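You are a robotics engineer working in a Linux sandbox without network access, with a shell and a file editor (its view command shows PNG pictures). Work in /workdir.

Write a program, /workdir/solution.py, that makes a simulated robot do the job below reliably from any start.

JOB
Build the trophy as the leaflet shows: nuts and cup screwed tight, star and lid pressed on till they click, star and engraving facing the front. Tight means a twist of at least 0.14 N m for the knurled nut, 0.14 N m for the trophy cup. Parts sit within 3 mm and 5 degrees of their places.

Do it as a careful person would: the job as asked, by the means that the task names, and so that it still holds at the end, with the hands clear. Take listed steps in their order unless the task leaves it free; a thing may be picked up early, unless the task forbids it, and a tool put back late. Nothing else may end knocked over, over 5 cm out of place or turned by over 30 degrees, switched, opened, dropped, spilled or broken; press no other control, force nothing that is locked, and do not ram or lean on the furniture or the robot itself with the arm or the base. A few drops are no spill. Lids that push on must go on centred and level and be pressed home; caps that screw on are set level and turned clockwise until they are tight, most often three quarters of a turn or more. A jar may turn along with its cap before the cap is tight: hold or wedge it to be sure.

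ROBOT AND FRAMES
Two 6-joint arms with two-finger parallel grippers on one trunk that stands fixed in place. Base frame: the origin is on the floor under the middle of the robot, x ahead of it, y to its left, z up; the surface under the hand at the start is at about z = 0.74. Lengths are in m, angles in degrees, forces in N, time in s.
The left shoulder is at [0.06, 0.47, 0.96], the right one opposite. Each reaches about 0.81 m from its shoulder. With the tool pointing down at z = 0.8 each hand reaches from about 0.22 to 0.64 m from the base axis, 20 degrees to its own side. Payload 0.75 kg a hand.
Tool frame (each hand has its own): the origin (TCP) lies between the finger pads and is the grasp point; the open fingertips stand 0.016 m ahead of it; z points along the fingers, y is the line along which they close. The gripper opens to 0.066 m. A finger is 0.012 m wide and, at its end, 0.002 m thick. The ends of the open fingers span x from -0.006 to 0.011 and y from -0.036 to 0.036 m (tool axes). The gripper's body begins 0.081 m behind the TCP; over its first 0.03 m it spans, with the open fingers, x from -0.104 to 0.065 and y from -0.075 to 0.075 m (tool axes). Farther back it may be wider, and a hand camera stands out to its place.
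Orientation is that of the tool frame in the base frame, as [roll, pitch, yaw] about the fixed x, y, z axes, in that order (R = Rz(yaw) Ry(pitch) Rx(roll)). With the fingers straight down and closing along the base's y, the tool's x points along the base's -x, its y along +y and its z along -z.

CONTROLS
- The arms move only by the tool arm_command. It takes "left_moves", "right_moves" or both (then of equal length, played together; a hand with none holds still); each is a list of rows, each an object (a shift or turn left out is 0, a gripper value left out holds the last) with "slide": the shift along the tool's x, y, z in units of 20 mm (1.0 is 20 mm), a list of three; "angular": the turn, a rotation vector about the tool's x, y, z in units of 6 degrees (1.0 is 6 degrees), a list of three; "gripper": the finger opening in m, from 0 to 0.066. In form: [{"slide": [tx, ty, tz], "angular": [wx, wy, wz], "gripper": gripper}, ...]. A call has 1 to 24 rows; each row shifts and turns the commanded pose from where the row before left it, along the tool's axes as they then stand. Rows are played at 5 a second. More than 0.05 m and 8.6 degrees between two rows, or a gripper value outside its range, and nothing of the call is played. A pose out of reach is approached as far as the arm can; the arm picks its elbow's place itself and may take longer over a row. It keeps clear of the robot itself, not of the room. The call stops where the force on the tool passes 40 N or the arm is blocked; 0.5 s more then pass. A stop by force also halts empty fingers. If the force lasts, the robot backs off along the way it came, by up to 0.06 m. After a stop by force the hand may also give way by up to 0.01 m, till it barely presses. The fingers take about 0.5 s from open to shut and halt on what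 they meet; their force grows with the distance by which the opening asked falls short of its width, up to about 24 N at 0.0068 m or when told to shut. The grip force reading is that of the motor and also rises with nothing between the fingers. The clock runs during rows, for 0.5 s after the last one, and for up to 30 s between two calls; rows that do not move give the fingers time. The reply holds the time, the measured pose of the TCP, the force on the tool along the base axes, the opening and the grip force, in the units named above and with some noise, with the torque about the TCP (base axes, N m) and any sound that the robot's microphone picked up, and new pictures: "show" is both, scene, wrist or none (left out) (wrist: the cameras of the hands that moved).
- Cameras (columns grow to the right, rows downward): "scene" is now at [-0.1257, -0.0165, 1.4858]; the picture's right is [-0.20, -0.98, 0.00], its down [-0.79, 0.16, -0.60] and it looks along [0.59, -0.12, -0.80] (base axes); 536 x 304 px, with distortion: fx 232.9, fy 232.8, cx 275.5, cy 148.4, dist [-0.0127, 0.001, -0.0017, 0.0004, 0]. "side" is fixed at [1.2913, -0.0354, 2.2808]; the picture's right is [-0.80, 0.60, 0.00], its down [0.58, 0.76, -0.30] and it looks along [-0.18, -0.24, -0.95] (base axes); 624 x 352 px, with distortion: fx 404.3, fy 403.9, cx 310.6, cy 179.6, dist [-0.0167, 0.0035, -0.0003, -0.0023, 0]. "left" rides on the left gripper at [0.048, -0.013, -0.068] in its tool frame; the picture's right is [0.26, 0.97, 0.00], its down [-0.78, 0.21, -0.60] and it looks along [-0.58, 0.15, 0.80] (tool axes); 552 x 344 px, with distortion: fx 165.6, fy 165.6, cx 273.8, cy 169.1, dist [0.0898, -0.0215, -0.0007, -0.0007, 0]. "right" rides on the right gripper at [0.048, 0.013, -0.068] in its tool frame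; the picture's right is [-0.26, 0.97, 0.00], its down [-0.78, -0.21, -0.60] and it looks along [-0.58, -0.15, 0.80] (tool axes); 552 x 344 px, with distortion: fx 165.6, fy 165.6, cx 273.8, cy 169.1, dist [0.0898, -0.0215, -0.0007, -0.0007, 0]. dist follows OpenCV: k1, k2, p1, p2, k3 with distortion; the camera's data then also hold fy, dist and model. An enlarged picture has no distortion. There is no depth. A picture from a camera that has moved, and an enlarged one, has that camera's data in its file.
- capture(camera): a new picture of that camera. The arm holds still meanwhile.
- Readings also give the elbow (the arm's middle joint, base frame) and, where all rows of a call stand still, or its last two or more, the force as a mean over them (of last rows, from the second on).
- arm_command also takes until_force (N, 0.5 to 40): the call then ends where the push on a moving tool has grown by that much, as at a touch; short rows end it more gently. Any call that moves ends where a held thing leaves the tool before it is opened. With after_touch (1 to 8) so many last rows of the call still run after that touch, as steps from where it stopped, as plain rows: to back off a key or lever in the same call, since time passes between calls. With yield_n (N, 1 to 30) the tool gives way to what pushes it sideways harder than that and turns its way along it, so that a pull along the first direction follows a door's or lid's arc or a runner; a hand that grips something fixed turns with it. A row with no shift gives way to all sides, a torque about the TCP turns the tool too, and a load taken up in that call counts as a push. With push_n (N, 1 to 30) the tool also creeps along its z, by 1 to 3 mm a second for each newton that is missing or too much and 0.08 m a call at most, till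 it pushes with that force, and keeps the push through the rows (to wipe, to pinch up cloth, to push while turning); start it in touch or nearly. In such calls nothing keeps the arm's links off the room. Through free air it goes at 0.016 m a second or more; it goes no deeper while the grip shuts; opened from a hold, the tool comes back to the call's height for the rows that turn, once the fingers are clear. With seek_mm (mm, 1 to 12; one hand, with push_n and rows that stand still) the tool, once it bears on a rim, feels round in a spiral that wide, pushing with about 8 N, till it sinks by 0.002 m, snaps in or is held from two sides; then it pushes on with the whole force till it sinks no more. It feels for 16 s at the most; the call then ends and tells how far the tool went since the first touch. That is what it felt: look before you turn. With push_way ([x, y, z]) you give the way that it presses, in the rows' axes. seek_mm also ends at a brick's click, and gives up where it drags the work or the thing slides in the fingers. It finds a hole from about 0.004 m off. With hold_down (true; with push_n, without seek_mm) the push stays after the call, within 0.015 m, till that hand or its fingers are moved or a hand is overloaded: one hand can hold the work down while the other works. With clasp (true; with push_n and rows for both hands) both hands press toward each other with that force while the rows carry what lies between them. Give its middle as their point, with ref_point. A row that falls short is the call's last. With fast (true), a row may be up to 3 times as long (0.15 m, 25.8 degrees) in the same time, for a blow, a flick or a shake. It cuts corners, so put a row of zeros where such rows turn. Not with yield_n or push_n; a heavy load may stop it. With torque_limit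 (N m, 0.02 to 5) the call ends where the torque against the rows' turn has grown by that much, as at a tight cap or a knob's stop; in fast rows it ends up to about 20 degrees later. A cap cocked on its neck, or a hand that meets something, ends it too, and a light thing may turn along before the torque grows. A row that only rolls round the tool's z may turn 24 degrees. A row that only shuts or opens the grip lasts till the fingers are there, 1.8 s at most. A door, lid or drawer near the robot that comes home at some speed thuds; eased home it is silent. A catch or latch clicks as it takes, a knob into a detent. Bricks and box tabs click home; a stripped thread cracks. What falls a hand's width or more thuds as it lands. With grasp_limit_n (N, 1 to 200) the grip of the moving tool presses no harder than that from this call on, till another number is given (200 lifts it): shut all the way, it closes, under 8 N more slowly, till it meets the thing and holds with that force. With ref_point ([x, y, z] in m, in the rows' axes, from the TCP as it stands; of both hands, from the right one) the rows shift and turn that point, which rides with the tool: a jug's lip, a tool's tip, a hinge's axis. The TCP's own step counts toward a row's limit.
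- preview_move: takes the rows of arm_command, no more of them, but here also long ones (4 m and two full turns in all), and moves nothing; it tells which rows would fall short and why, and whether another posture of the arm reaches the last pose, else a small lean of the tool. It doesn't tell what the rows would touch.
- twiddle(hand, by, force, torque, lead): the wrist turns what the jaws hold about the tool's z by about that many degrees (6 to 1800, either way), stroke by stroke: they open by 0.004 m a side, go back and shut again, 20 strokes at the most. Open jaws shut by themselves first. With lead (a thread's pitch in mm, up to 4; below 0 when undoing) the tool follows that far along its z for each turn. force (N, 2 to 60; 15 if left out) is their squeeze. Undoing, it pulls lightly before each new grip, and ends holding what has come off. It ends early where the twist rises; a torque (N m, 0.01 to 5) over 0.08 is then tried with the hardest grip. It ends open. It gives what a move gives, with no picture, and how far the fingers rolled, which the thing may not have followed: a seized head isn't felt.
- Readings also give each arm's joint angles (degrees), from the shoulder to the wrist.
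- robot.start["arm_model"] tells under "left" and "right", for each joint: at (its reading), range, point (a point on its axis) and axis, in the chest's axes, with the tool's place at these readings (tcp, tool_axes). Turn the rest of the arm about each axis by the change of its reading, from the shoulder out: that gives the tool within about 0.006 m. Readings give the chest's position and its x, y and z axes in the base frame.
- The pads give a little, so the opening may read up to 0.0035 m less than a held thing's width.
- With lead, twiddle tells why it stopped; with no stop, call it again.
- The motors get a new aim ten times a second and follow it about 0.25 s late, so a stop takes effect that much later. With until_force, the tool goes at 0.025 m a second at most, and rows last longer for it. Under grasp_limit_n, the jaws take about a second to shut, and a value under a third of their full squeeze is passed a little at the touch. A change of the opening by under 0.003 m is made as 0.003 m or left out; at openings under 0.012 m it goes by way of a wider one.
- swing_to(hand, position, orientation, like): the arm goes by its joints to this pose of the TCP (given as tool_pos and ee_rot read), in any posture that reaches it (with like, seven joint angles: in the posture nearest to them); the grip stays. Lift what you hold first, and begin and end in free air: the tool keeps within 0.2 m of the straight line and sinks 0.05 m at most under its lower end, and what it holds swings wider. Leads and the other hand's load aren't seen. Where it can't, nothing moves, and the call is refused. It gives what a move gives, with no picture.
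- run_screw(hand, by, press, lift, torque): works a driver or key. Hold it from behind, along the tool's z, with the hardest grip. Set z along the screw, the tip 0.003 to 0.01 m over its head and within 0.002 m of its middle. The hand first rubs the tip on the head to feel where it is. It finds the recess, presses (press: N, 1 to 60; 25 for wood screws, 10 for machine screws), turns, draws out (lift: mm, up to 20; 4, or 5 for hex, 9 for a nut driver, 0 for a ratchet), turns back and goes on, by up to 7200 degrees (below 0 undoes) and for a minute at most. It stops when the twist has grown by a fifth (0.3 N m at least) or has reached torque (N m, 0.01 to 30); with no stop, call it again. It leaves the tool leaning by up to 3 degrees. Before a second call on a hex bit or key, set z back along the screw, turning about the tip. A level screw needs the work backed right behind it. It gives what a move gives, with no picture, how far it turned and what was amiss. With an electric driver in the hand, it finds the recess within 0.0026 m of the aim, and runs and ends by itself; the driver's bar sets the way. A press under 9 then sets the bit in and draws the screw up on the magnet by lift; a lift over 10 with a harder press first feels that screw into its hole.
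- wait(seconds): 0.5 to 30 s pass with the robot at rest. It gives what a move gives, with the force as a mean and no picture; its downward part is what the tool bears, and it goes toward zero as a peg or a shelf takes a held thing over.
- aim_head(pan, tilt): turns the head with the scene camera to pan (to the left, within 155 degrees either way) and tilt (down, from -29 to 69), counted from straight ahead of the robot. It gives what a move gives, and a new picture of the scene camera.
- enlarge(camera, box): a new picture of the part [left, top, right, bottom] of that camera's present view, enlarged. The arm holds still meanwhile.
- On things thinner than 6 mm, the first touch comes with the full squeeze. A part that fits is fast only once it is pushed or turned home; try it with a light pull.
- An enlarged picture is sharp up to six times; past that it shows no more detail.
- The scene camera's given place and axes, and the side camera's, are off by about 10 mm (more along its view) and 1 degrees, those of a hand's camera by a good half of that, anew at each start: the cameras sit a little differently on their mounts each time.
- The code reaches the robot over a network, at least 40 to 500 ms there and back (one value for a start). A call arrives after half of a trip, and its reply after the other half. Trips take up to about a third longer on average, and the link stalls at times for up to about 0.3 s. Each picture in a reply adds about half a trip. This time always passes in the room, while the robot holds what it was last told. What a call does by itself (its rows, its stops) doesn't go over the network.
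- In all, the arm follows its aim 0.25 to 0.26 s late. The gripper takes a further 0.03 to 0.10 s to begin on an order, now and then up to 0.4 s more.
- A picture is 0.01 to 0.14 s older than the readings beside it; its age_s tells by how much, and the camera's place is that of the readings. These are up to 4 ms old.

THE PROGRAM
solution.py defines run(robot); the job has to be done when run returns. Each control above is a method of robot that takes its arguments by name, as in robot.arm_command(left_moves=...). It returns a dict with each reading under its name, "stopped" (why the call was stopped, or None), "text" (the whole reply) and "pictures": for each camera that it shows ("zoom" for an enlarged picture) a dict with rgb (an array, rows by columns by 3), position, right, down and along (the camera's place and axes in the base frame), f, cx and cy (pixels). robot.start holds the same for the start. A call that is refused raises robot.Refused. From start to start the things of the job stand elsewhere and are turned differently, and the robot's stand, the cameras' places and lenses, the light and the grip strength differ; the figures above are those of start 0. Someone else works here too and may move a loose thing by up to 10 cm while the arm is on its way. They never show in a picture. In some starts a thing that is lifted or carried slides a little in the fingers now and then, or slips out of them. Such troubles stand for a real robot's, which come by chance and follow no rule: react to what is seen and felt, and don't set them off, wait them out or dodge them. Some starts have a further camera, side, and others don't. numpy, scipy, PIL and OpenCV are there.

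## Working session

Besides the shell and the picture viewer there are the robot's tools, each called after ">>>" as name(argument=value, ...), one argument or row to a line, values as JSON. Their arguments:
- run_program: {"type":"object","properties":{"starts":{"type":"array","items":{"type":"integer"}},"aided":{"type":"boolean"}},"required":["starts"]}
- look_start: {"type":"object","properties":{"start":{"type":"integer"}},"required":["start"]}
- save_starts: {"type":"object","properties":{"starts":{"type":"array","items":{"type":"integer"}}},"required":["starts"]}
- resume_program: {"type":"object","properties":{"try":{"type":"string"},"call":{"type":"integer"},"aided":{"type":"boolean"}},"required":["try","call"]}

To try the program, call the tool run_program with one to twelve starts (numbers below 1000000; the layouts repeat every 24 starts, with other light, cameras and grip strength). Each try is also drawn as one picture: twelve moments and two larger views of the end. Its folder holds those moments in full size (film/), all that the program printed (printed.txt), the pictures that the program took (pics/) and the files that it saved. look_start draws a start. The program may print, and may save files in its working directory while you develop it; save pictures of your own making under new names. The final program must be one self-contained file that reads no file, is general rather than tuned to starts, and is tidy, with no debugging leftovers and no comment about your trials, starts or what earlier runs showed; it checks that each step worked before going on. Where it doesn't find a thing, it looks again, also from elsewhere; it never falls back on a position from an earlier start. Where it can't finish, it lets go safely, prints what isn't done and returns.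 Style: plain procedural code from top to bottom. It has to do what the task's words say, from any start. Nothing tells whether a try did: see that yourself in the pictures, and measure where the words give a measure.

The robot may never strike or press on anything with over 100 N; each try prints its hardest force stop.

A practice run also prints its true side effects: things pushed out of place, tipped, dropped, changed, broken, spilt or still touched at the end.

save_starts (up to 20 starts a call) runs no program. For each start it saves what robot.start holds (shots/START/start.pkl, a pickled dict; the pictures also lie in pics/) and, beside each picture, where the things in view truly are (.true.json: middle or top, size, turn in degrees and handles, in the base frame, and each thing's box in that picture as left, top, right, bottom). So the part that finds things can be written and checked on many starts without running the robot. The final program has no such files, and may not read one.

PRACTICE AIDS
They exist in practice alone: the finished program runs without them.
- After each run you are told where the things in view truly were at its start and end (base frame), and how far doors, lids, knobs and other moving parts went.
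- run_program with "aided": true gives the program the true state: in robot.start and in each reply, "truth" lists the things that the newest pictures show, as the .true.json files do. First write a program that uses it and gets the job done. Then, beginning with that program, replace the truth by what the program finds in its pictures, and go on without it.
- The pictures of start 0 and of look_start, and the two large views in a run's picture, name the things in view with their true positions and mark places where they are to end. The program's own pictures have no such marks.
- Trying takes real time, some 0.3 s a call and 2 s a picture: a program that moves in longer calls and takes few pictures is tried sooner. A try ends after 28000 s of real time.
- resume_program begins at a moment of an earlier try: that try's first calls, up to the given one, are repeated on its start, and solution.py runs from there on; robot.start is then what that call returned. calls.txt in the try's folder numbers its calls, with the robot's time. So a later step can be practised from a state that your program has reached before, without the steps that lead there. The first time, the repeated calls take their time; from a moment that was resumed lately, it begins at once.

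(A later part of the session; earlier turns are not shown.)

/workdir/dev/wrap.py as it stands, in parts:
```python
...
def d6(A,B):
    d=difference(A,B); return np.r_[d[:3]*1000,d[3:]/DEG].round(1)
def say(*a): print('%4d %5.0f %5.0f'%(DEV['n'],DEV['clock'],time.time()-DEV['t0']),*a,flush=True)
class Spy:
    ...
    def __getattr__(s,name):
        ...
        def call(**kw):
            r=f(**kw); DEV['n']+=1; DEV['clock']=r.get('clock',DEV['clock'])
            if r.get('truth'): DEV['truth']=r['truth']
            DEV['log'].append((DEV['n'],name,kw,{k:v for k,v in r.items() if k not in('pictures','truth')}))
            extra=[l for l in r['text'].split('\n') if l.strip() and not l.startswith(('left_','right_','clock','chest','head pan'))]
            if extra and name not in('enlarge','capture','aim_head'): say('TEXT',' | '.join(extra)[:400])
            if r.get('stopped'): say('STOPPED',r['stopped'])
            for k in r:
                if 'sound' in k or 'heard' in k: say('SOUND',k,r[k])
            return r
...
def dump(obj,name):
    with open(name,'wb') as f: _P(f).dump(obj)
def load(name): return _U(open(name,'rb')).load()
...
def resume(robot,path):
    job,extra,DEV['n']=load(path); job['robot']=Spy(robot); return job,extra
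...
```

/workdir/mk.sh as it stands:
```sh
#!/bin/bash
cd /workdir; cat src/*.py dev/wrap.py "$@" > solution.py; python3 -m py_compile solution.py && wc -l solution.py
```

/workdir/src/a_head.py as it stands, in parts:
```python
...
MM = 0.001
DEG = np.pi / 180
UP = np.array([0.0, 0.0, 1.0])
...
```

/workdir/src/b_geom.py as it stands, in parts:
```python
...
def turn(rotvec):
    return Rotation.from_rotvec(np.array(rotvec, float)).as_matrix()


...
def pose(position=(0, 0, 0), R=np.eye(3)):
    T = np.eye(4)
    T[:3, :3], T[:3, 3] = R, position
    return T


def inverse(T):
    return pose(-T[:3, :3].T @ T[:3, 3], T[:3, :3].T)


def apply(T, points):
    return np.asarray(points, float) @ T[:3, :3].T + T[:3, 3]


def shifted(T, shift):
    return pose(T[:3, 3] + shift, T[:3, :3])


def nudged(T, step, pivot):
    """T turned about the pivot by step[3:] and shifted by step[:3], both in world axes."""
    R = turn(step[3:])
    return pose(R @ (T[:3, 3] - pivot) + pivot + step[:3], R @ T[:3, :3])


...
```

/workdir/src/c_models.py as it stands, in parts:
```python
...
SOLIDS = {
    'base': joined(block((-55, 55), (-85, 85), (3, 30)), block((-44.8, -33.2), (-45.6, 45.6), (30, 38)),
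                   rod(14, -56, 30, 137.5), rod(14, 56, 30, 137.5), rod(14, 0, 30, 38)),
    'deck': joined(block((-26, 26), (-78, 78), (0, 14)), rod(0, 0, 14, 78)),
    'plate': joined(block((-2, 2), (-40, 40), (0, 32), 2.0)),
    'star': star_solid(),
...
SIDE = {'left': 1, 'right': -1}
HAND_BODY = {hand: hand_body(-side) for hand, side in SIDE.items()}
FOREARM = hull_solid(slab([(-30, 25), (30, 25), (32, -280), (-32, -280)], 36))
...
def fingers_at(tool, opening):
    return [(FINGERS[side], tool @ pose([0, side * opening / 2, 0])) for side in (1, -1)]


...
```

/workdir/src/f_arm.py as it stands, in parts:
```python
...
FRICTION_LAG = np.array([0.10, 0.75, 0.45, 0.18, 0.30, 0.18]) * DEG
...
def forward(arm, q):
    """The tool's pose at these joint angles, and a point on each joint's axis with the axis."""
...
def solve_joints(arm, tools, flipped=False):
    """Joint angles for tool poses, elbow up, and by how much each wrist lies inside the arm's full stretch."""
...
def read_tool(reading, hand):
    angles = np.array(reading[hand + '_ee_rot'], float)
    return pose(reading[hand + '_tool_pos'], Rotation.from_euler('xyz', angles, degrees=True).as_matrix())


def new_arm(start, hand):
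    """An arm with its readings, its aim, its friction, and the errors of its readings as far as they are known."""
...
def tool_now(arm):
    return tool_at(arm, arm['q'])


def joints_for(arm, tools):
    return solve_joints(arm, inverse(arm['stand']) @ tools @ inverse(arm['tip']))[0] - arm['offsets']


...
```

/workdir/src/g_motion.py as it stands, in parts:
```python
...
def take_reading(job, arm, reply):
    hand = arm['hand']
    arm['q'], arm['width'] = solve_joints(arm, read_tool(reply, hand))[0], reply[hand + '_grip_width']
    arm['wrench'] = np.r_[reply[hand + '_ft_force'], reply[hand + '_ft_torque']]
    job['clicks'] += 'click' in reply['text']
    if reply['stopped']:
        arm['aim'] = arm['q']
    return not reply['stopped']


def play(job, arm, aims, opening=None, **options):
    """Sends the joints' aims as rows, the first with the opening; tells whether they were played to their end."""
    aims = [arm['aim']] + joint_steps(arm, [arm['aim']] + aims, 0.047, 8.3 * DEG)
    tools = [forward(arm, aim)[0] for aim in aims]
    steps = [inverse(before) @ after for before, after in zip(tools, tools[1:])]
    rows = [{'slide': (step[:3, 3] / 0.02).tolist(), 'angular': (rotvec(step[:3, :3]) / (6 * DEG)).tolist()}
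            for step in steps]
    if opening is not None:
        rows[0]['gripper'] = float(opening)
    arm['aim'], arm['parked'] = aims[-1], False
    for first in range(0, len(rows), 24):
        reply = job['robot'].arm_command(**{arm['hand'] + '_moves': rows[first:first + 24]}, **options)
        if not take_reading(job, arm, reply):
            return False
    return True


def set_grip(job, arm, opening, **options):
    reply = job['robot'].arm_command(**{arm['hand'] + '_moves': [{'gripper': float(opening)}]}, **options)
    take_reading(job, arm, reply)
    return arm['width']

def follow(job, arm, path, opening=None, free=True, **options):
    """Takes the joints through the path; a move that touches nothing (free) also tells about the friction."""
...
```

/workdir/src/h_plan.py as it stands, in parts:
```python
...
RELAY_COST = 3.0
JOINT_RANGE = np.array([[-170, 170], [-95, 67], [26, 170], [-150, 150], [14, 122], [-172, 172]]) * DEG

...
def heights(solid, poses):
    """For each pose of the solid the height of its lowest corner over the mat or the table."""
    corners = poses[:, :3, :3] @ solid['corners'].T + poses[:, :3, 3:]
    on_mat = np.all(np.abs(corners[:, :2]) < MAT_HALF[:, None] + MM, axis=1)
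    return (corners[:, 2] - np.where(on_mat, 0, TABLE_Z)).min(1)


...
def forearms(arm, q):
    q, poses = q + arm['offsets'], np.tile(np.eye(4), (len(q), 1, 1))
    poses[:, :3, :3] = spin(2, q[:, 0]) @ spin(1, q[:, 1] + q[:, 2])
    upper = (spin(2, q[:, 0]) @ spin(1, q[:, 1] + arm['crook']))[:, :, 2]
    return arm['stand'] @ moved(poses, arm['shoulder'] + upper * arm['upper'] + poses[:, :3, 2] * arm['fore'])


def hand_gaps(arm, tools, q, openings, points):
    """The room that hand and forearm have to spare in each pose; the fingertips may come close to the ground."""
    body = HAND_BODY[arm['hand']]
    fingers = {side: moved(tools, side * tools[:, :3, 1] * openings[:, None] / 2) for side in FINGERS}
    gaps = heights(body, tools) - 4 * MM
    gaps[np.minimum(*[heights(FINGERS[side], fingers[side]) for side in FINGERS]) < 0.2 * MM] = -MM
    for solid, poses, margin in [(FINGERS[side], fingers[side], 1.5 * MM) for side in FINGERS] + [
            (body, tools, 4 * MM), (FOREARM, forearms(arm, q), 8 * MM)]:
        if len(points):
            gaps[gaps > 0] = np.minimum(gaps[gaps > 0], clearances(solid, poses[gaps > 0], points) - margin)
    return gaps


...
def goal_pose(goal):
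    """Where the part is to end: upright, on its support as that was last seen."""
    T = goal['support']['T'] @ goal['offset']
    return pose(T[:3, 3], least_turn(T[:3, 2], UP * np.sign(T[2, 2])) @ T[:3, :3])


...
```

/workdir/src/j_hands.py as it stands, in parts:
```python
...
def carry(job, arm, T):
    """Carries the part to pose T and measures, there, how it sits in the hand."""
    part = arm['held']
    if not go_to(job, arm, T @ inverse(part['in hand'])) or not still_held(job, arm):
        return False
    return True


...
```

```bash
cd /workdir && head -22 runs/015_start2/printed.txt | cut -c1-300; cat > /tmp/a.py <<'E'
import sys,re; sys.path.insert(0,'/workdir/dev')
from dv import *
O=pickle.load(open('runs/015_start2/body.pkl','rb'))
start=pickle.load(open('shots/2/start.pkl','rb')); arms={h:new_arm(start,h) for h in SIDE}
rows=[]
for h,lead,line,t in O:
    m=re.search(r'\(row (\d+): ([^;]*); short by ([\d.]+) m',t)
    if not m: print('--',t[:80],line[-1][:3,3]); continue
    k=int(m.group(1))-5
    if 'body' not in m.group(2) or k<=0: print('??',t[:160]); continue
    T=shifted(line[k],[float(m.group(3)),0,0]); a=arms[h]; a['stand']=np.eye(4)
    q=solve_joints(a,T)[0]
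    pts=np.vstack([apply(T,p['corners']) for p in HAND_BODY[h]['pieces']]); pid=np.concatenate([[i]*len(p['corners']) for i,p in enumerate(HAND_BODY[h]['pieces'])])
    fore=apply(forearms(a,q[None])[0],FOREARM['corners'])
    w=T[:3,3]-T[:3,2]*.2
    i=pts[:,0].argmin()
    print(h[0],'tcp',T[:3,3]*1000,'short',m.group(3),'minx',pts[i]*1000,pid[i],'wrist',w*1000,'q',(q/DEG).round())
    rows.append((h,T,q))
pickle.dump(rows,open('/tmp/body.pkl','wb'))
E
python3 /tmp/a.py | cut -c1-200 | awk '/^--/{n++;next}{print}END{print n" free"}'
```

```text
   0     0    48 probed
left hand would fall short: row 12, 13, 14, 15, 16, 17, 18, 19, 20, 21, 22, 23 (row 12: the arm would meet the robot's body; short by 0.006 m and 0.0 degrees; no clear posture reaches the last pose from here)
right hand would fall short: row 18, 19 (row 18: the arm would meet the robot's body; short by 0.013 m and 0.0 degrees; no clear posture reaches the last pose from here; it does with the tool turned by [-3.0, 27.0, 13.0] degrees about the base axes)
left hand would fall short: row 22, 23 (row 22: the arm would meet the robot's body; short by 0.017 m and 0.0 degrees; no clear posture reaches the last pose from here)
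every row is in reach
left hand would fall short: row 16, 17, 18, 19, 20, 21, 22, 23 (row 16: the arm would meet the robot's body; short by 0.008 m and 0.0 degrees; no clear posture reaches the last pose from here)
every row is in reach
   1    26    49 swing [ 0.04  0.25 -0.07 -0.12  0.01  0.03] [ 0.2 -0.6 -1.5  0.1  0.2 -0. ]
   2    27    50 TEXT left joints allow a turn about the tool's z of: [230.0, -110.0]
   2    27    50 still [ 0.02  0.29 -0.07 -0.07  0.05  0.02]
   3    28    52 swing [ 0.06  0.3  -0.06 -0.16  0.09  0.05] [ 0.1 -0.4 -1.9  0.2  0.3 -0. ]
   4    29    52 TEXT left joints allow a turn about the tool's z of: [230.0, -110.0]
   4    29    52 still [ 0.03  0.33 -0.07 -0.11  0.15  0.03]
   5    30    53 swing [-0.08  2.29 -0.4  -0.4   0.55  0.08] [ -0.   -3.8 -14.9   1.9   1.6  -0.2]
   6    31    54 TEXT left joints allow a turn about the tool's z of: [230.0, -110.0]
   6    31    54 still [ 0.01  2.21 -0.08 -0.23  0.2   0.16]
   7    33    55 swing [ 0.3   0.2   0.76  0.1  -0.12  0.5 ] [ 1.5  2.6 -5.3  0.8  0.3 -0.2]
   8    34    57 TEXT left joints allow a turn about the tool's z of: [230.0, -110.0]
   8    34    57 still [ 0.24  0.32  0.59  0.   -0.02  0.43]
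   9    35    58 swing [-0.16  1.84 -0.3  -0.6   0.46 -0.11] [  1.3  -4.8 -11.9   0.8   1.9   0.1]
  10    36    59 TEXT left joints allow a turn about the tool's z of: [210.0, -130.0]
  10    36    59 still [-0.03  1.68  0.09 -0.28  0.08 -0.08]
l tcp [341.   161.66 796.77] short 0.006 minx [141.34 161.04 839.43] 1 wrist [157.7  154.09 876.42] q [-73.  38. 123.  96.  63.  79.]
r tcp [ 258.   -326.76  754.13] short 0.013 minx [ 166.02 -338.61  848.22] 0 wrist [ 218.3  -414.03  929.66] q [  20.   17.  158.  128.   26. -156.]
l tcp [202.    17.02 818.02] short 0.017 minx [ 94.77  32.93 991.04] 1 wrist [ 124.29    6.61 1002.01] q [ -82.   35.   90.   27.   58. -105.]
l tcp [283.    88.45 831.18] short 0.008 minx [ 85.24  68.64 877.91] 1 wrist [ 96.97  98.07 903.99] q [ -84.   37.  114.   87.   67. -148.]
l tcp [289.    87.02 820.79] short 0.014 minx [167.99 195.63 840.98] 2 wrist [269.99 258.95 921.19] q [ -45.   27.  132. -130.   44.  -75.]
r tcp [ 326.   -191.11  772.58] short 0.006 minx [ 174.18 -148.02  816.64] 2 wrist [249.22 -73.07 914.61] q [  64.   42.   97.  -39.   72. -111.]
l tcp [250.   286.73 753.67] short 0.005 minx [168.8  267.73 856.14] 0 wrist [231.06 189.8  927.59] q [ -59.   28.  125.   25.   52. -127.]
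r tcp [ 203.   -140.21  844.97] short 0.018 minx [  97.92  -69.93 1005.29] 1 wrist [ 136.5   -67.64 1019.07] q [ 79.  24. 105. -25.  71. 139.]
r tcp [ 244.   -238.35  796.96] short 0.014 minx [ 147.92 -125.23  866.37] 2 wrist [ 209.35 -179.88  985.05] q [ 63.  18. 126. -22.  49. -41.]
l tcp [207.   408.85 839.55] short 0.007 minx [143.92 329.48 873.18] 3 wrist [219.27 247.04 956.46] q [-54.  17. 137.  26.  76. -67.]
r tcp [207.   -56.42 823.27] short 0.007 minx [ 51.06 -69.75 871.74] 2 wrist [ 116.46 -126.97  987.05] q [ 81.  20. 121. -65.  26. -46.]
l tcp [242.   370.61 784.78] short 0.012 minx [164.14 524.66 893.84] 1 wrist [201.86 521.57 909.69] q [ 20.  24. 161. -89.  51.  79.]
r tcp [ 326.   -210.76  854.04] short 0.006 minx [ 132.91 -165.16  902.22] 1 wrist [ 153.77 -141.23  928.22] q [ 74.  29. 122. -74.  74. -30.]
l tcp [277.   201.9  807.22] short 0.017 minx [120.78 251.12 929.11] 1 wrist [152.39 268.28 948.88] q [ -65.   15.  148.  127.   33. -161.]
l tcp [230.   188.54 805.78] short 0.015 minx [149.27 191.5  910.31] 0 wrist [ 226.03  183.43 1005.67] q [ -60.   15.  124.    3.   41. -132.]
l tcp [271.   341.38 793.14] short 0.011 minx [169.03 272.09 841.53] 0 wrist [223.45 192.79 918.29] q [-59.  29. 126.  39.  69.  19.]
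r tcp [ 265.   -308.69  771.6 ] short 0.005 minx [ 158.98 -147.82  839.16] 1 wrist [ 197.08 -138.1   850.9 ] q [ 68.  45. 115. -40.  82.  47.]
r tcp [242.   -58.23 762.28] short 0.012 minx [162.07 -83.47 828.48] 3 wrist [211.69 -81.1  958.64] q [ 69.  33. 104. -10.  34.  40.]
l tcp [240.   -39.27 797.5 ] short 0.01 minx [106.08 -29.53 951.3 ] 1 wrist [137.48  -7.79 966.31] q [-81.  41.  85.  42.  46. -92.]
l tcp [258.   182.97 766.98] short 0.013 minx [155.27 247.19 877.29] 2 wrist [237.79 362.91 851.89] q [ -31.   40.  146. -130.   69. -133.]
r tcp [ 192.   -228.7   832.55] short 0.007 minx [  69.72 -231.93  941.56] 2 wrist [ 181.96 -241.12 1031.91] q [  62.    1.  138.   -1.   36. -103.]
r tcp [210.   -75.01 843.05] short 0.01 minx [127.86 -81.61 946.73] 0 wrist [ 204.78  -87.61 1042.58] q [ 69.  21. 104.  -0.  50. -37.]
l tcp [330.   -17.35 837.74] short 0.01 minx [137.18  21.42 892.53] 1 wrist [158.08  45.71 918.17] q [-77.  41.  99.  99.  51.  44.]
r tcp [ 231.   -132.92  750.41] short 0.016 minx [ 161.52 -126.31  831.27] 3 wrist [230.61 -81.84 943.78] q [ 66.  36. 102.  -7.  55.  36.]
l tcp [252.   -10.03 760.26] short 0.007 minx [171.64  70.76 827.11] 0 wrist [247.86 130.84 902.17] q [ -61.   38.  111. -117.   21.  -17.]
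r tcp [ 259.   -362.24  792.48] short 0.014 minx [ 132.11 -275.38  926.78] 1 wrist [ 168.48 -269.66  944.91] q [ 62.  16. 147. -57.  48. 158.]
r tcp [ 206.   -189.52  828.33] short 0.006 minx [ 119.76 -199.46  890.56] 3 wrist [ 162.99 -209.93 1022.58] q [ 68.   5. 135. -18.  31.  58.]
l tcp [291.   406.34 791.68] short 0.016 minx [149.09 411.08 873.44] 2 wrist [240.03 398.97 984.93] q [-21.   2. 154.  33.  14. 119.]
r tcp [ 209.   -261.55  806.44] short 0.009 minx [  59.95 -244.4   872.29] 2 wrist [ 136.59 -265.38  992.84] q [ 69.   3. 148. -46.  27. -72.]
l tcp [242.   363.8  757.75] short 0.012 minx [122.79 339.44 867.49] 2 wrist [232.97 363.85 957.55] q [-31.  11. 152.   5.  15. 144.]
r tcp [ 266.   -126.68  780.59] short 0.006 minx [ 149.84 -150.99  946.72] 1 wrist [ 185.61 -166.7   959.29] q [ 67.  23. 126. -58.  20.  94.]
l tcp [213.   366.52 853.69] short 0.013 minx [  85.83  377.49 1013.04] 1 wrist [ 114.33  351.49 1027.01] q [ -65.  -22.  163.   48.   40. -111.]
l tcp [277.   188.31 765.07] short 0.017 minx [149.91 192.86 924.79] 1 wrist [186.46 195.54 943.26] q [-65.  23. 131.  65.  26. -81.]
r tcp [224.   -99.91 810.9 ] short 0.009 minx [ 107.97 -127.38  976.63] 1 wrist [ 144.08 -142.21  989.29] q [ 76.  19. 123. -47.  27.  88.]
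l tcp [243.   111.04 782.52] short 0.013 minx [147.03  91.68 961.67] 1 wrist [184.71  78.4  971.03] q [ -72.   31.  106.   25.   51. -119.]
r tcp [ 332.   -256.89  775.53] short 0.012 minx [ 175.3  -254.61  823.33] 2 wrist [ 238.86 -270.56  951.99] q [ 48.  18. 139. -86.  18. -57.]
r tcp [ 228.   -304.13  812.46] short 0.013 minx [ 146.8  -310.85  916.88] 0 wrist [ 224.59 -315.72 1012.1 ] q [ 43.  -0. 146.   3.  31. 147.]
r tcp [ 337.   -146.86  765.61] short 0.017 minx [ 146.61 -158.34  838.44] 1 wrist [ 166.4  -184.68  862.91] q [  69.   39.  127. -116.   54.  -14.]
r tcp [341.   -33.29 783.15] short 0.006 minx [147.65 -11.28 844.9 ] 1 wrist [167.34  14.42 870.12] q [ 77.  56.  79. -69.  74. 132.]
l tcp [234.   226.86 804.18] short 0.004 minx [153.41 193.48 903.84] 0 wrist [ 229.42  188.95 1000.5 ] q [-59.  16. 125.   9.  48.  31.]
l tcp [288.   263.34 790.68] short 0.013 minx [139.39 176.81 900.73] 1 wrist [172.9  160.13 917.56] q [-70.  30. 125.  54.  63. -49.]
r tcp [ 310.   -216.01  796.65] short 0.005 minx [ 157.09 -117.64  889.52] 1 wrist [ 189.25 -106.33  912.36] q [ 70.  36. 111. -53.  71. -31.]
l tcp [204.   106.32 762.6 ] short 0.004 minx [ 91.78 106.66 881.99] 2 wrist [207.47 146.93 958.4 ] q [-65.  26. 119. -14.  25. 127.]
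r tcp [ 298.   -113.41  805.57] short 0.008 minx [160.31  -0.94 905.94] 1 wrist [194.2    5.82 928.07] q [ 74.  48.  82. -41.  87. -40.]
l tcp [231.   393.87 830.79] short 0.016 minx [135.31 407.98 920.78] 0 wrist [ 175.61  341.48 1015.69] q [ -48.  -10.  156.   36.   40. -121.]
r tcp [ 184.   -199.42  839.7 ] short 0.014 minx [  22.61 -181.61  861.7 ] 2 wrist [  66.63 -167.63  998.49] q [ 89.  13. 131. -45.  57. -44.]
r tcp [281.     2.83 783.89] short 0.006 minx [ 99.28 -14.4  875.36] 1 wrist [122.37 -39.61 898.06] q [ 82.  44.  98. -83.  49. 133.]
l tcp [261.   267.83 795.05] short 0.016 minx [171.52 181.53 840.75] 0 wrist [237.86 110.12 915.86] q [-64.  37. 108.  27.  83.  19.]
r tcp [ 222.   -212.5   769.29] short 0.007 minx [ 105.79 -182.53  880.83] 2 wrist [ 220.54 -190.62  968.08] q [ 60.  20. 127.  -6.  38. -94.]
l tcp [291.   385.43 815.16] short 0.016 minx [129.83 386.55 844.64] 2 wrist [178.23 368.52 979.47] q [-41.  -1. 161.  99.  26.  36.]
l tcp [245.   383.07 805.24] short 0.015 minx [146.46 369.89 892.24] 0 wrist [199.25 311.34 986.24] q [ -49.    4.  150.   39.   41. -139.]
r tcp [ 221.   -397.36  874.56] short 0.006 minx [ 134.5  -477.79  934.48] 0 wrist [ 203.91 -535.81 1017.88] q [-24. -13. 159.  49.  62.  38.]
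18 free
```

```bash
cd /workdir && cat > /tmp/a.py <<'E'
import sys,re; sys.path.insert(0,'/workdir/dev')
from dv import *
rows=pickle.load(open('/tmp/body.pkl','rb'))
start=pickle.load(open('shots/2/start.pkl','rb')); arms={h:new_arm(start,h) for h in SIDE}
def dense(s):
    P=[]
    for p in s['pieces']:
        c=p['corners']; P.append(c); P.append(((c[:,None]+c[None])/2).reshape(-1,3))
    return np.vstack(P)
for f in (lambda s:s['skin'],dense):
  out=[]
  for h,T,q in rows:
    a=arms[h]; a['stand']=np.eye(4)
    pts=np.vstack([apply(T,f(HAND_BODY[h]))]+[apply(F,f(s)) for s,F in fingers_at(T,.066)])
    g=np.maximum(pts[:,0]-.16,pts[:,2]-.835).min()
    c=np.maximum(np.hypot(pts[:,0]-.06,np.abs(pts[:,1])-.47)-.1,pts[:,2]-.9).min()
    out.append((g*1000,c*1000,q[2]/DEG))
  out=np.array(out); print(np.sort(out[:,0]).round()); print(out[out[:,0]>20].round())
# aims during the settle
L=pickle.load(open('runs/013_start2/calls.pkl','rb'))
class U(pickle.Unpickler):
    def persistent_load(s,k): return SOLIDS[k]
job,_,n=U(open('runs/012_start2/state_0038_prepared.pkl','rb')).load()
a=job['arms'][0]; T=forward(a,a['aim'])[0]; q0=a['q']; a0=a['aim']
for n,name,kw,r in L:
    if n<55 and 'left_moves' in kw:
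        for row in kw['left_moves']: T=T@pose(np.array(row.get('slide',[0,0,0]))*.02,turn(np.array(row.get('angular',[0,0,0]))*6*DEG))
        aim=solve_joints(a,T)[0]; q=solve_joints(a,read_tool(r,'left'))[0]
        print(n,len(kw['left_moves']),'daim',(aim-a0)/DEG,'dq',(q-q0)/DEG,'lag',(aim-q)/DEG); q0=q; a0=aim
E
python3 /tmp/a.py | cut -c1-200
```

```text
[-5. -4.  1.  2.  2.  3.  4.  4.  5.  6.  6.  7.  8.  8.  8.  8.  8.  8.  9.  9.  9.  9.  9.  9.  9. 10. 12. 12. 12. 12. 12. 12. 13. 13. 14. 14. 14. 14. 14. 15. 15. 15.
 15. 16. 18. 18. 18. 22. 22. 24. 27. 41.]
[[ 22.  88. 138.]
 [ 24. 136. 135.]
 [ 41.   5. 163.]
 [ 22.  -0. 156.]
 [ 27.  -3. 159.]]
[-7. -4.  1.  2.  2.  3.  4.  4.  4.  5.  6.  6.  6.  7.  7.  8.  8.  8.  8.  8.  9.  9.  9.  9.  9.  9.  9.  9. 10. 10. 11. 12. 12. 12. 12. 12. 13. 13. 14. 14. 14. 14.
 15. 15. 15. 15. 15. 18. 18. 22. 27. 30.]
[[ 30.   4. 163.]
 [ 22.  -0. 156.]
 [ 27.  -4. 159.]]
40 24 daim [-42.95  28.39  17.07  82.55 -42.73  19.61] dq [-44.01  26.38  17.01  82.37 -42.91  18.55] lag [-0.03  1.14  0.18  1.35  0.16  0.06]
41 16 daim [-23.21  14.57   9.25  44.52 -22.82  10.54] dq [-23.21  14.68   8.91  45.54 -23.01  10.74] lag [-0.04  1.03  0.52  0.32  0.34 -0.14]
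43 4 daim [-0.2   1.03 -1.16 -5.17  2.48  5.49] dq [-0.29  1.09 -0.26 -4.74  2.32  4.85] lag [ 0.05  0.97 -0.38 -0.1   0.5   0.5 ]
45 1 daim [ 1.31 -1.9   0.    1.35 -2.43 -1.09] dq [ 1.26 -0.1  -0.07  1.6  -1.97 -0.91] lag [ 0.1  -0.83 -0.3  -0.36  0.04  0.32]
46 9 daim [  1.65  11.54  -3.43  11.32   4.45 -11.18] dq [  1.31   9.73  -3.71  10.03   3.98 -10.51] lag [ 0.44  0.98 -0.03  0.94  0.51 -0.36]
47 1 daim [ 0.49  0.7   0.    1.64  0.21 -1.42] dq [ 0.18  0.47 -0.09  0.93  0.17 -0.8 ] lag [ 0.76  1.21  0.07  1.65  0.55 -0.97]
48 1 daim [ 0.31  0.23  0.87  1.   -0.   -0.62] dq [ 0.16  0.17  0.23  1.73  0.5  -1.75] lag [0.91 1.27 0.71 0.92 0.05 0.15]
49 1 daim [ 0.16  0.06 -0.9  -0.83 -0.56  1.18] dq [ 0.13 -0.1  -0.18 -0.36 -0.52  0.59] lag [ 0.94  1.42 -0.01  0.45  0.    0.75]
50 1 daim [ 0.    0.16  0.   -0.36  0.    0.54] dq [ 0.12 -0.13 -0.13 -0.31 -0.47  1.1 ] lag [0.82 1.71 0.12 0.39 0.48 0.19]
51 1 daim [-0.03  0.29  0.74 -0.    0.6  -1.28] dq [-0.04  0.06  0.07 -0.01  0.21 -0.66] lag [ 0.83  1.94  0.8   0.4   0.87 -0.42]
52 1 daim [-0.05  0.23  0.08  0.    0.32  0.  ] dq [-0.    0.14  0.21  0.99  0.54 -1.17] lag [ 0.78  2.02  0.67 -0.59  0.65  0.75]
53 1 daim [0. 0. 0. 0. 0. 0.] dq [ 0.15  0.34  0.14  0.83  0.49 -0.64] lag [ 0.63  1.68  0.53 -1.42  0.15  1.39]
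54 7 daim [-0.07 -8.67  0.74 -8.39 -5.1  10.12] dq [ 0.62 -6.17  0.77 -9.56 -5.27 11.08] lag [-0.06 -0.82  0.5  -0.25  0.32  0.44]
```

```bash
cd /workdir
python3 - <<'E'
s=open('src/g_motion.py').read()
s=s.replace("""    if reply['stopped']:
        arm['aim'] = arm['q']
    return not reply['stopped']
""","""    if reply['stopped']:
        arm['aim'] = arm['q']
    return not reply['stopped']


def reset_aim(job, arm):
    \"\"\"Gives the motors a known aim where the arm stands, after rows that fell short.\"\"\"
    aim = arm['q'] + arm['bias']
    tool = forward(arm, aim)[0]
    try:
        take_reading(job, arm, job['robot'].swing_to(
            hand=arm['hand'], position=tool[:3, 3].tolist(), like=(np.insert(aim * arm['signs'], 2, 0) / DEG).tolist(),
            orientation=Rotation.from_matrix(tool[:3, :3]).as_euler('xyz', degrees=True).tolist()))
    except job['robot'].Refused:
        pass
    arm['aim'] = aim
""")
s=s.replace("""        if not take_reading(job, arm, reply):
            return False
    return True


def set_grip""","""        if not take_reading(job, arm, reply):
            return False
        if 'out of reach' in reply['text']:
            reset_aim(job, arm)
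            return False
    return True


def set_grip""")
open('src/g_motion.py','w').write(s)
s=open('src/h_plan.py').read()
s=s.replace("""def hand_gaps(arm, tools, q, openings, points):""","""def trunk_gaps(arm, tools):
    \"\"\"For each pose the room between the hand and the robot's own deck and shoulder mounts.\"\"\"
    tools = inverse(arm['stand']) @ tools
    x, y, z = np.moveaxis(tools[:, :3, :3] @ HAND_BODY[arm['hand']]['skin'].T + tools[:, :3, 3:], 1, 0)
    return np.minimum(np.maximum(x - 0.185, z - 0.860), np.maximum(np.hypot(x - 0.06, np.abs(y) - 0.47) - 0.12, z - 0.93)).min(1)


def hand_gaps(arm, tools, q, openings, points):""")
s=s.replace("gaps = heights(body, tools) - 4 * MM\n","gaps = np.minimum(heights(body, tools) - 4 * MM, 3 * trunk_gaps(arm, tools))\n")
s=s.replace("[26, 170]","[26, 160]")
open('src/h_plan.py','w').write(s)
s=open('dev/wrap.py').read()
s=s.replace("'chest','head pan'))","'chest','head pan','left joints allow','right joints allow'))")
open('dev/wrap.py','w').write(s)
E
cat > dev/x3.py <<'E'
@guarded
def run(robot):
    job,m=resume(robot,'/workdir/runs/013_start2/state_0054_lifted.pkl'); arm=m['arm']
    arm['band']=FRICTION_LAG.copy()
    goal=m['goal']
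    carry(job,arm,shifted(goal_pose(goal)@m['turn'],40*MM*UP))
    T0=tool_now(arm); rng=np.random.default_rng(0)
    for still in (0,3):
      for k in range(7):
        tool=nudged(T0,np.r_[rng.normal(0,3,3)*MM,rng.normal(0,1,3)*DEG],T0[:3,3]); q=joints_for(arm,tool); out=[]
        for i in range(4):
            a0=arm['aim'].copy(); q0=arm['q'].copy()
            follow(job,arm,[q]*(1+still)); out.append(d6(tool_now(arm),tool)[:3])
            print('      daim',(arm['aim']-a0)/DEG,'dq',(arm['q']-q0)/DEG,'miss',(q-arm['q'])/DEG,'lag',(arm['aim']-arm['q'])/DEG)
        take_reading(job,arm,job['robot'].wait(seconds=2.5)); out.append(d6(tool_now(arm),tool)[:3])
        say(still,*out,arm['band']/DEG)
E
./mk.sh dev/x3.py
```

```text
1673 solution.py
```

>>> resume_program(
  try="013_start2",
  call=54,
)

```text
start 2: the program ran to its end; ended at 238 s after 72 calls; force stops 0; side effects: tr star is still touched; picture: runs/016_start2/film.png
truly, at the start (base frame, m): wide column foot middle [0.485, 0.141, 0.758], turned -177.0 degrees; tall column middle [0.564, -0.138, 0.787], turned -19.0 degrees; wide column foot middle [0.653, -0.117, 0.758], turned 136.0 degrees; tall column middle [0.371, 0.02, 0.775], turned 55.0 degrees; upper deck middle [0.64, 0.275, 0.799], turned -90.0 degrees; small riser middle [0.354, -0.313, 0.747], turned 4.0 degrees; short column middle [0.43, -0.186, 0.768], turned 136.0 degrees; flat collar middle [0.437, -0.425, 0.756], turned -36.0 degrees; engraved plate middle [0.545, 0.285, 0.768], turned -90.0 degrees; knurled nut middle [0.443, 0.202, 0.758], turned -22.0 degrees; knurled nut middle [0.45, -0.265, 0.758], turned -90.0 degrees; star ornament middle [0.352, 0.231, 0.749], turned -128.0 degrees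; trophy cup middle [0.625, -0.238, 0.776], turned -163.0 degrees; trophy lid middle [0.645, -0.325, 0.771], turned -90.0 degrees; trophy base middle [0.51, -0.015, 0.821], turned -90.0 degrees
truly, at the end (base frame, m): wide column foot middle [0.485, 0.141, 0.758], turned -177.0 degrees; tall column middle [0.564, -0.138, 0.787], turned -19.0 degrees; wide column foot middle [0.653, -0.117, 0.758], turned 136.0 degrees; tall column middle [0.371, 0.02, 0.775], turned 55.0 degrees; upper deck middle [0.64, 0.275, 0.799], turned -90.0 degrees; small riser middle [0.354, -0.313, 0.747], turned 4.0 degrees; short column middle [0.43, -0.186, 0.768], turned 136.0 degrees; flat collar middle [0.437, -0.425, 0.756], turned -36.0 degrees; engraved plate middle [0.545, 0.285, 0.768], turned -90.0 degrees; knurled nut middle [0.443, 0.202, 0.758], turned -22.0 degrees; knurled nut middle [0.45, -0.265, 0.758], turned -90.0 degrees; star ornament middle [0.522, -0.004, 0.851], turned 93.0 degrees; trophy cup middle [0.625, -0.238, 0.776], turned -163.0 degrees; trophy lid middle [0.645, -0.325, 0.771], turned -90.0 degrees; trophy base middle [0.51, -0.015, 0.821], turned -90.0 degrees; red job board middle [0.655, -0.015, 0.75], turned -90.0 degrees
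 -0.36  1.77  2.78 -1.04 -4.38] dq [ 1.04 -0.18  1.02  1.81 -0.94 -3.42] miss [-0.19 -0.04  0.66  1.07  0.04 -1.22] lag [-0.03 -2.19  0.84  1.49  0.   -1.23]
      daim [-0.49  0.    0.66  1.    0.   -1.  ] dq [-0.28 -0.21  1.2   1.57 -0.04 -1.85] miss [ 0.09  0.17 -0.54 -0.5   0.09  0.62] lag [-0.24 -1.98  0.3   0.92  0.05 -0.38]
      daim [ 0.3   2.96 -1.39 -0.73  0.    0.91] dq [ 0.08  0.42 -0.77 -0.73 -0.21  1.06] miss [ 0.01 -0.24  0.23  0.23  0.3  -0.44] lag [-0.02  0.56 -0.32  0.92  0.26 -0.53]
      daim [ 0.   -3.    0.85  0.34  0.22 -0.55] dq [ 0.06 -0.66  0.19  0.23  0.3  -0.2 ] miss [-0.05  0.42  0.04 -0.    0.   -0.24] lag [-0.08 -1.77  0.34  1.03  0.18 -0.88]
 116   217   164 3 [ 2.1 -0.3  1.9] [-1.5  0.4 -0.7] [-0.3 -1.3 -1.9] [ 1.  -0.4  5. ] [ 1.  -0.1  5.5] [0.11 1.17 0.33 0.05 0.09 0.17]
      daim [-0.97  3.51 -2.62 -1.31  1.69  2.18] dq [-0.66  1.38 -1.96 -0.37  1.4   1.08] miss [-0.17 -0.08 -0.14 -0.89  0.33  0.86] lag [-0.41  0.48 -0.47  0.03  0.51  0.32]
      daim [-0.17 -2.34 -0.14 -0.89  0.33  0.86] dq [-0.3  -0.06 -0.5  -1.77  0.49  1.91] miss [ 0.12 -0.02  0.36  0.87 -0.16 -1.05] lag [-0.29 -1.79 -0.11  0.9   0.35 -0.73]
      daim [ 0.52  0.    1.03  1.59 -0.34 -1.35] dq [ 0.34 -0.06  0.3   1.46 -0.33 -1.38] miss [-0.22  0.04  0.06 -0.59  0.17  0.33] lag [-0.11 -1.73  0.62  1.03  0.34 -0.69]
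      daim [-0.4   0.    0.06 -0.72  0.35  0.44] dq [-0.15 -0.09  0.29 -0.13  0.11 -0.18] miss [-0.07  0.13 -0.23 -0.46  0.06  0.51] lag [-0.36 -1.65  0.39  0.44  0.58 -0.07]
 121   227   177 3 [ 1.6  0.3 -0.4] [-0.9 -1.1  0.5] [2.4 0.4 1.9] [0.5 0.6 0.8] [0.2 0.7 1.2] [0.12 1.14 0.36 0.29 0.12 0.31]
      daim [ 0.79 -1.67  4.02  3.45 -2.59 -2.45] dq [ 0.42 -1.14  3.69  3.   -2.05 -1.72] miss [ 0.17 -0.33  0.33 -0.02 -0.45 -0.21] lag [ 0.06 -2.13  0.72  1.01 -0.11 -0.9 ]
      daim [ 0.17 -0.33  0.33  0.   -0.45 -0.21] dq [ 0.15 -0.33  0.3   0.04 -0.27 -0.45] miss [ 0.02 -0.    0.03 -0.05 -0.18  0.25] lag [ 0.08 -2.13  0.75  0.98 -0.29 -0.65]
      daim [ 0.    0.    0.    0.   -0.18  0.87] dq [ 0.02 -0.12  0.19  0.25 -0.25  0.7 ] miss [ 0.    0.12 -0.16 -0.3   0.07 -0.45] lag [ 0.06 -2.01  0.56  0.73 -0.22 -0.49]
      daim [ 0.    2.27 -0.7  -0.6   0.   -0.62] dq [ 0.01 -0.01  0.06 -0.31 -0.15 -1.04] miss [-0.01  0.13 -0.22  0.01  0.22  0.59] lag [ 0.05  0.28 -0.19  0.44 -0.08 -0.06]
 126   237   191 3 [-0.4 -0.7 -1.1] [0.2 0.2 0.5] [-0.1 -0.1  0.8] [-0.6  0.  -0.2] [-0.5 -0.4 -0.2] [0.2  1.26 0.47 0.29 0.12 0.05]
 126   237   191 end
```

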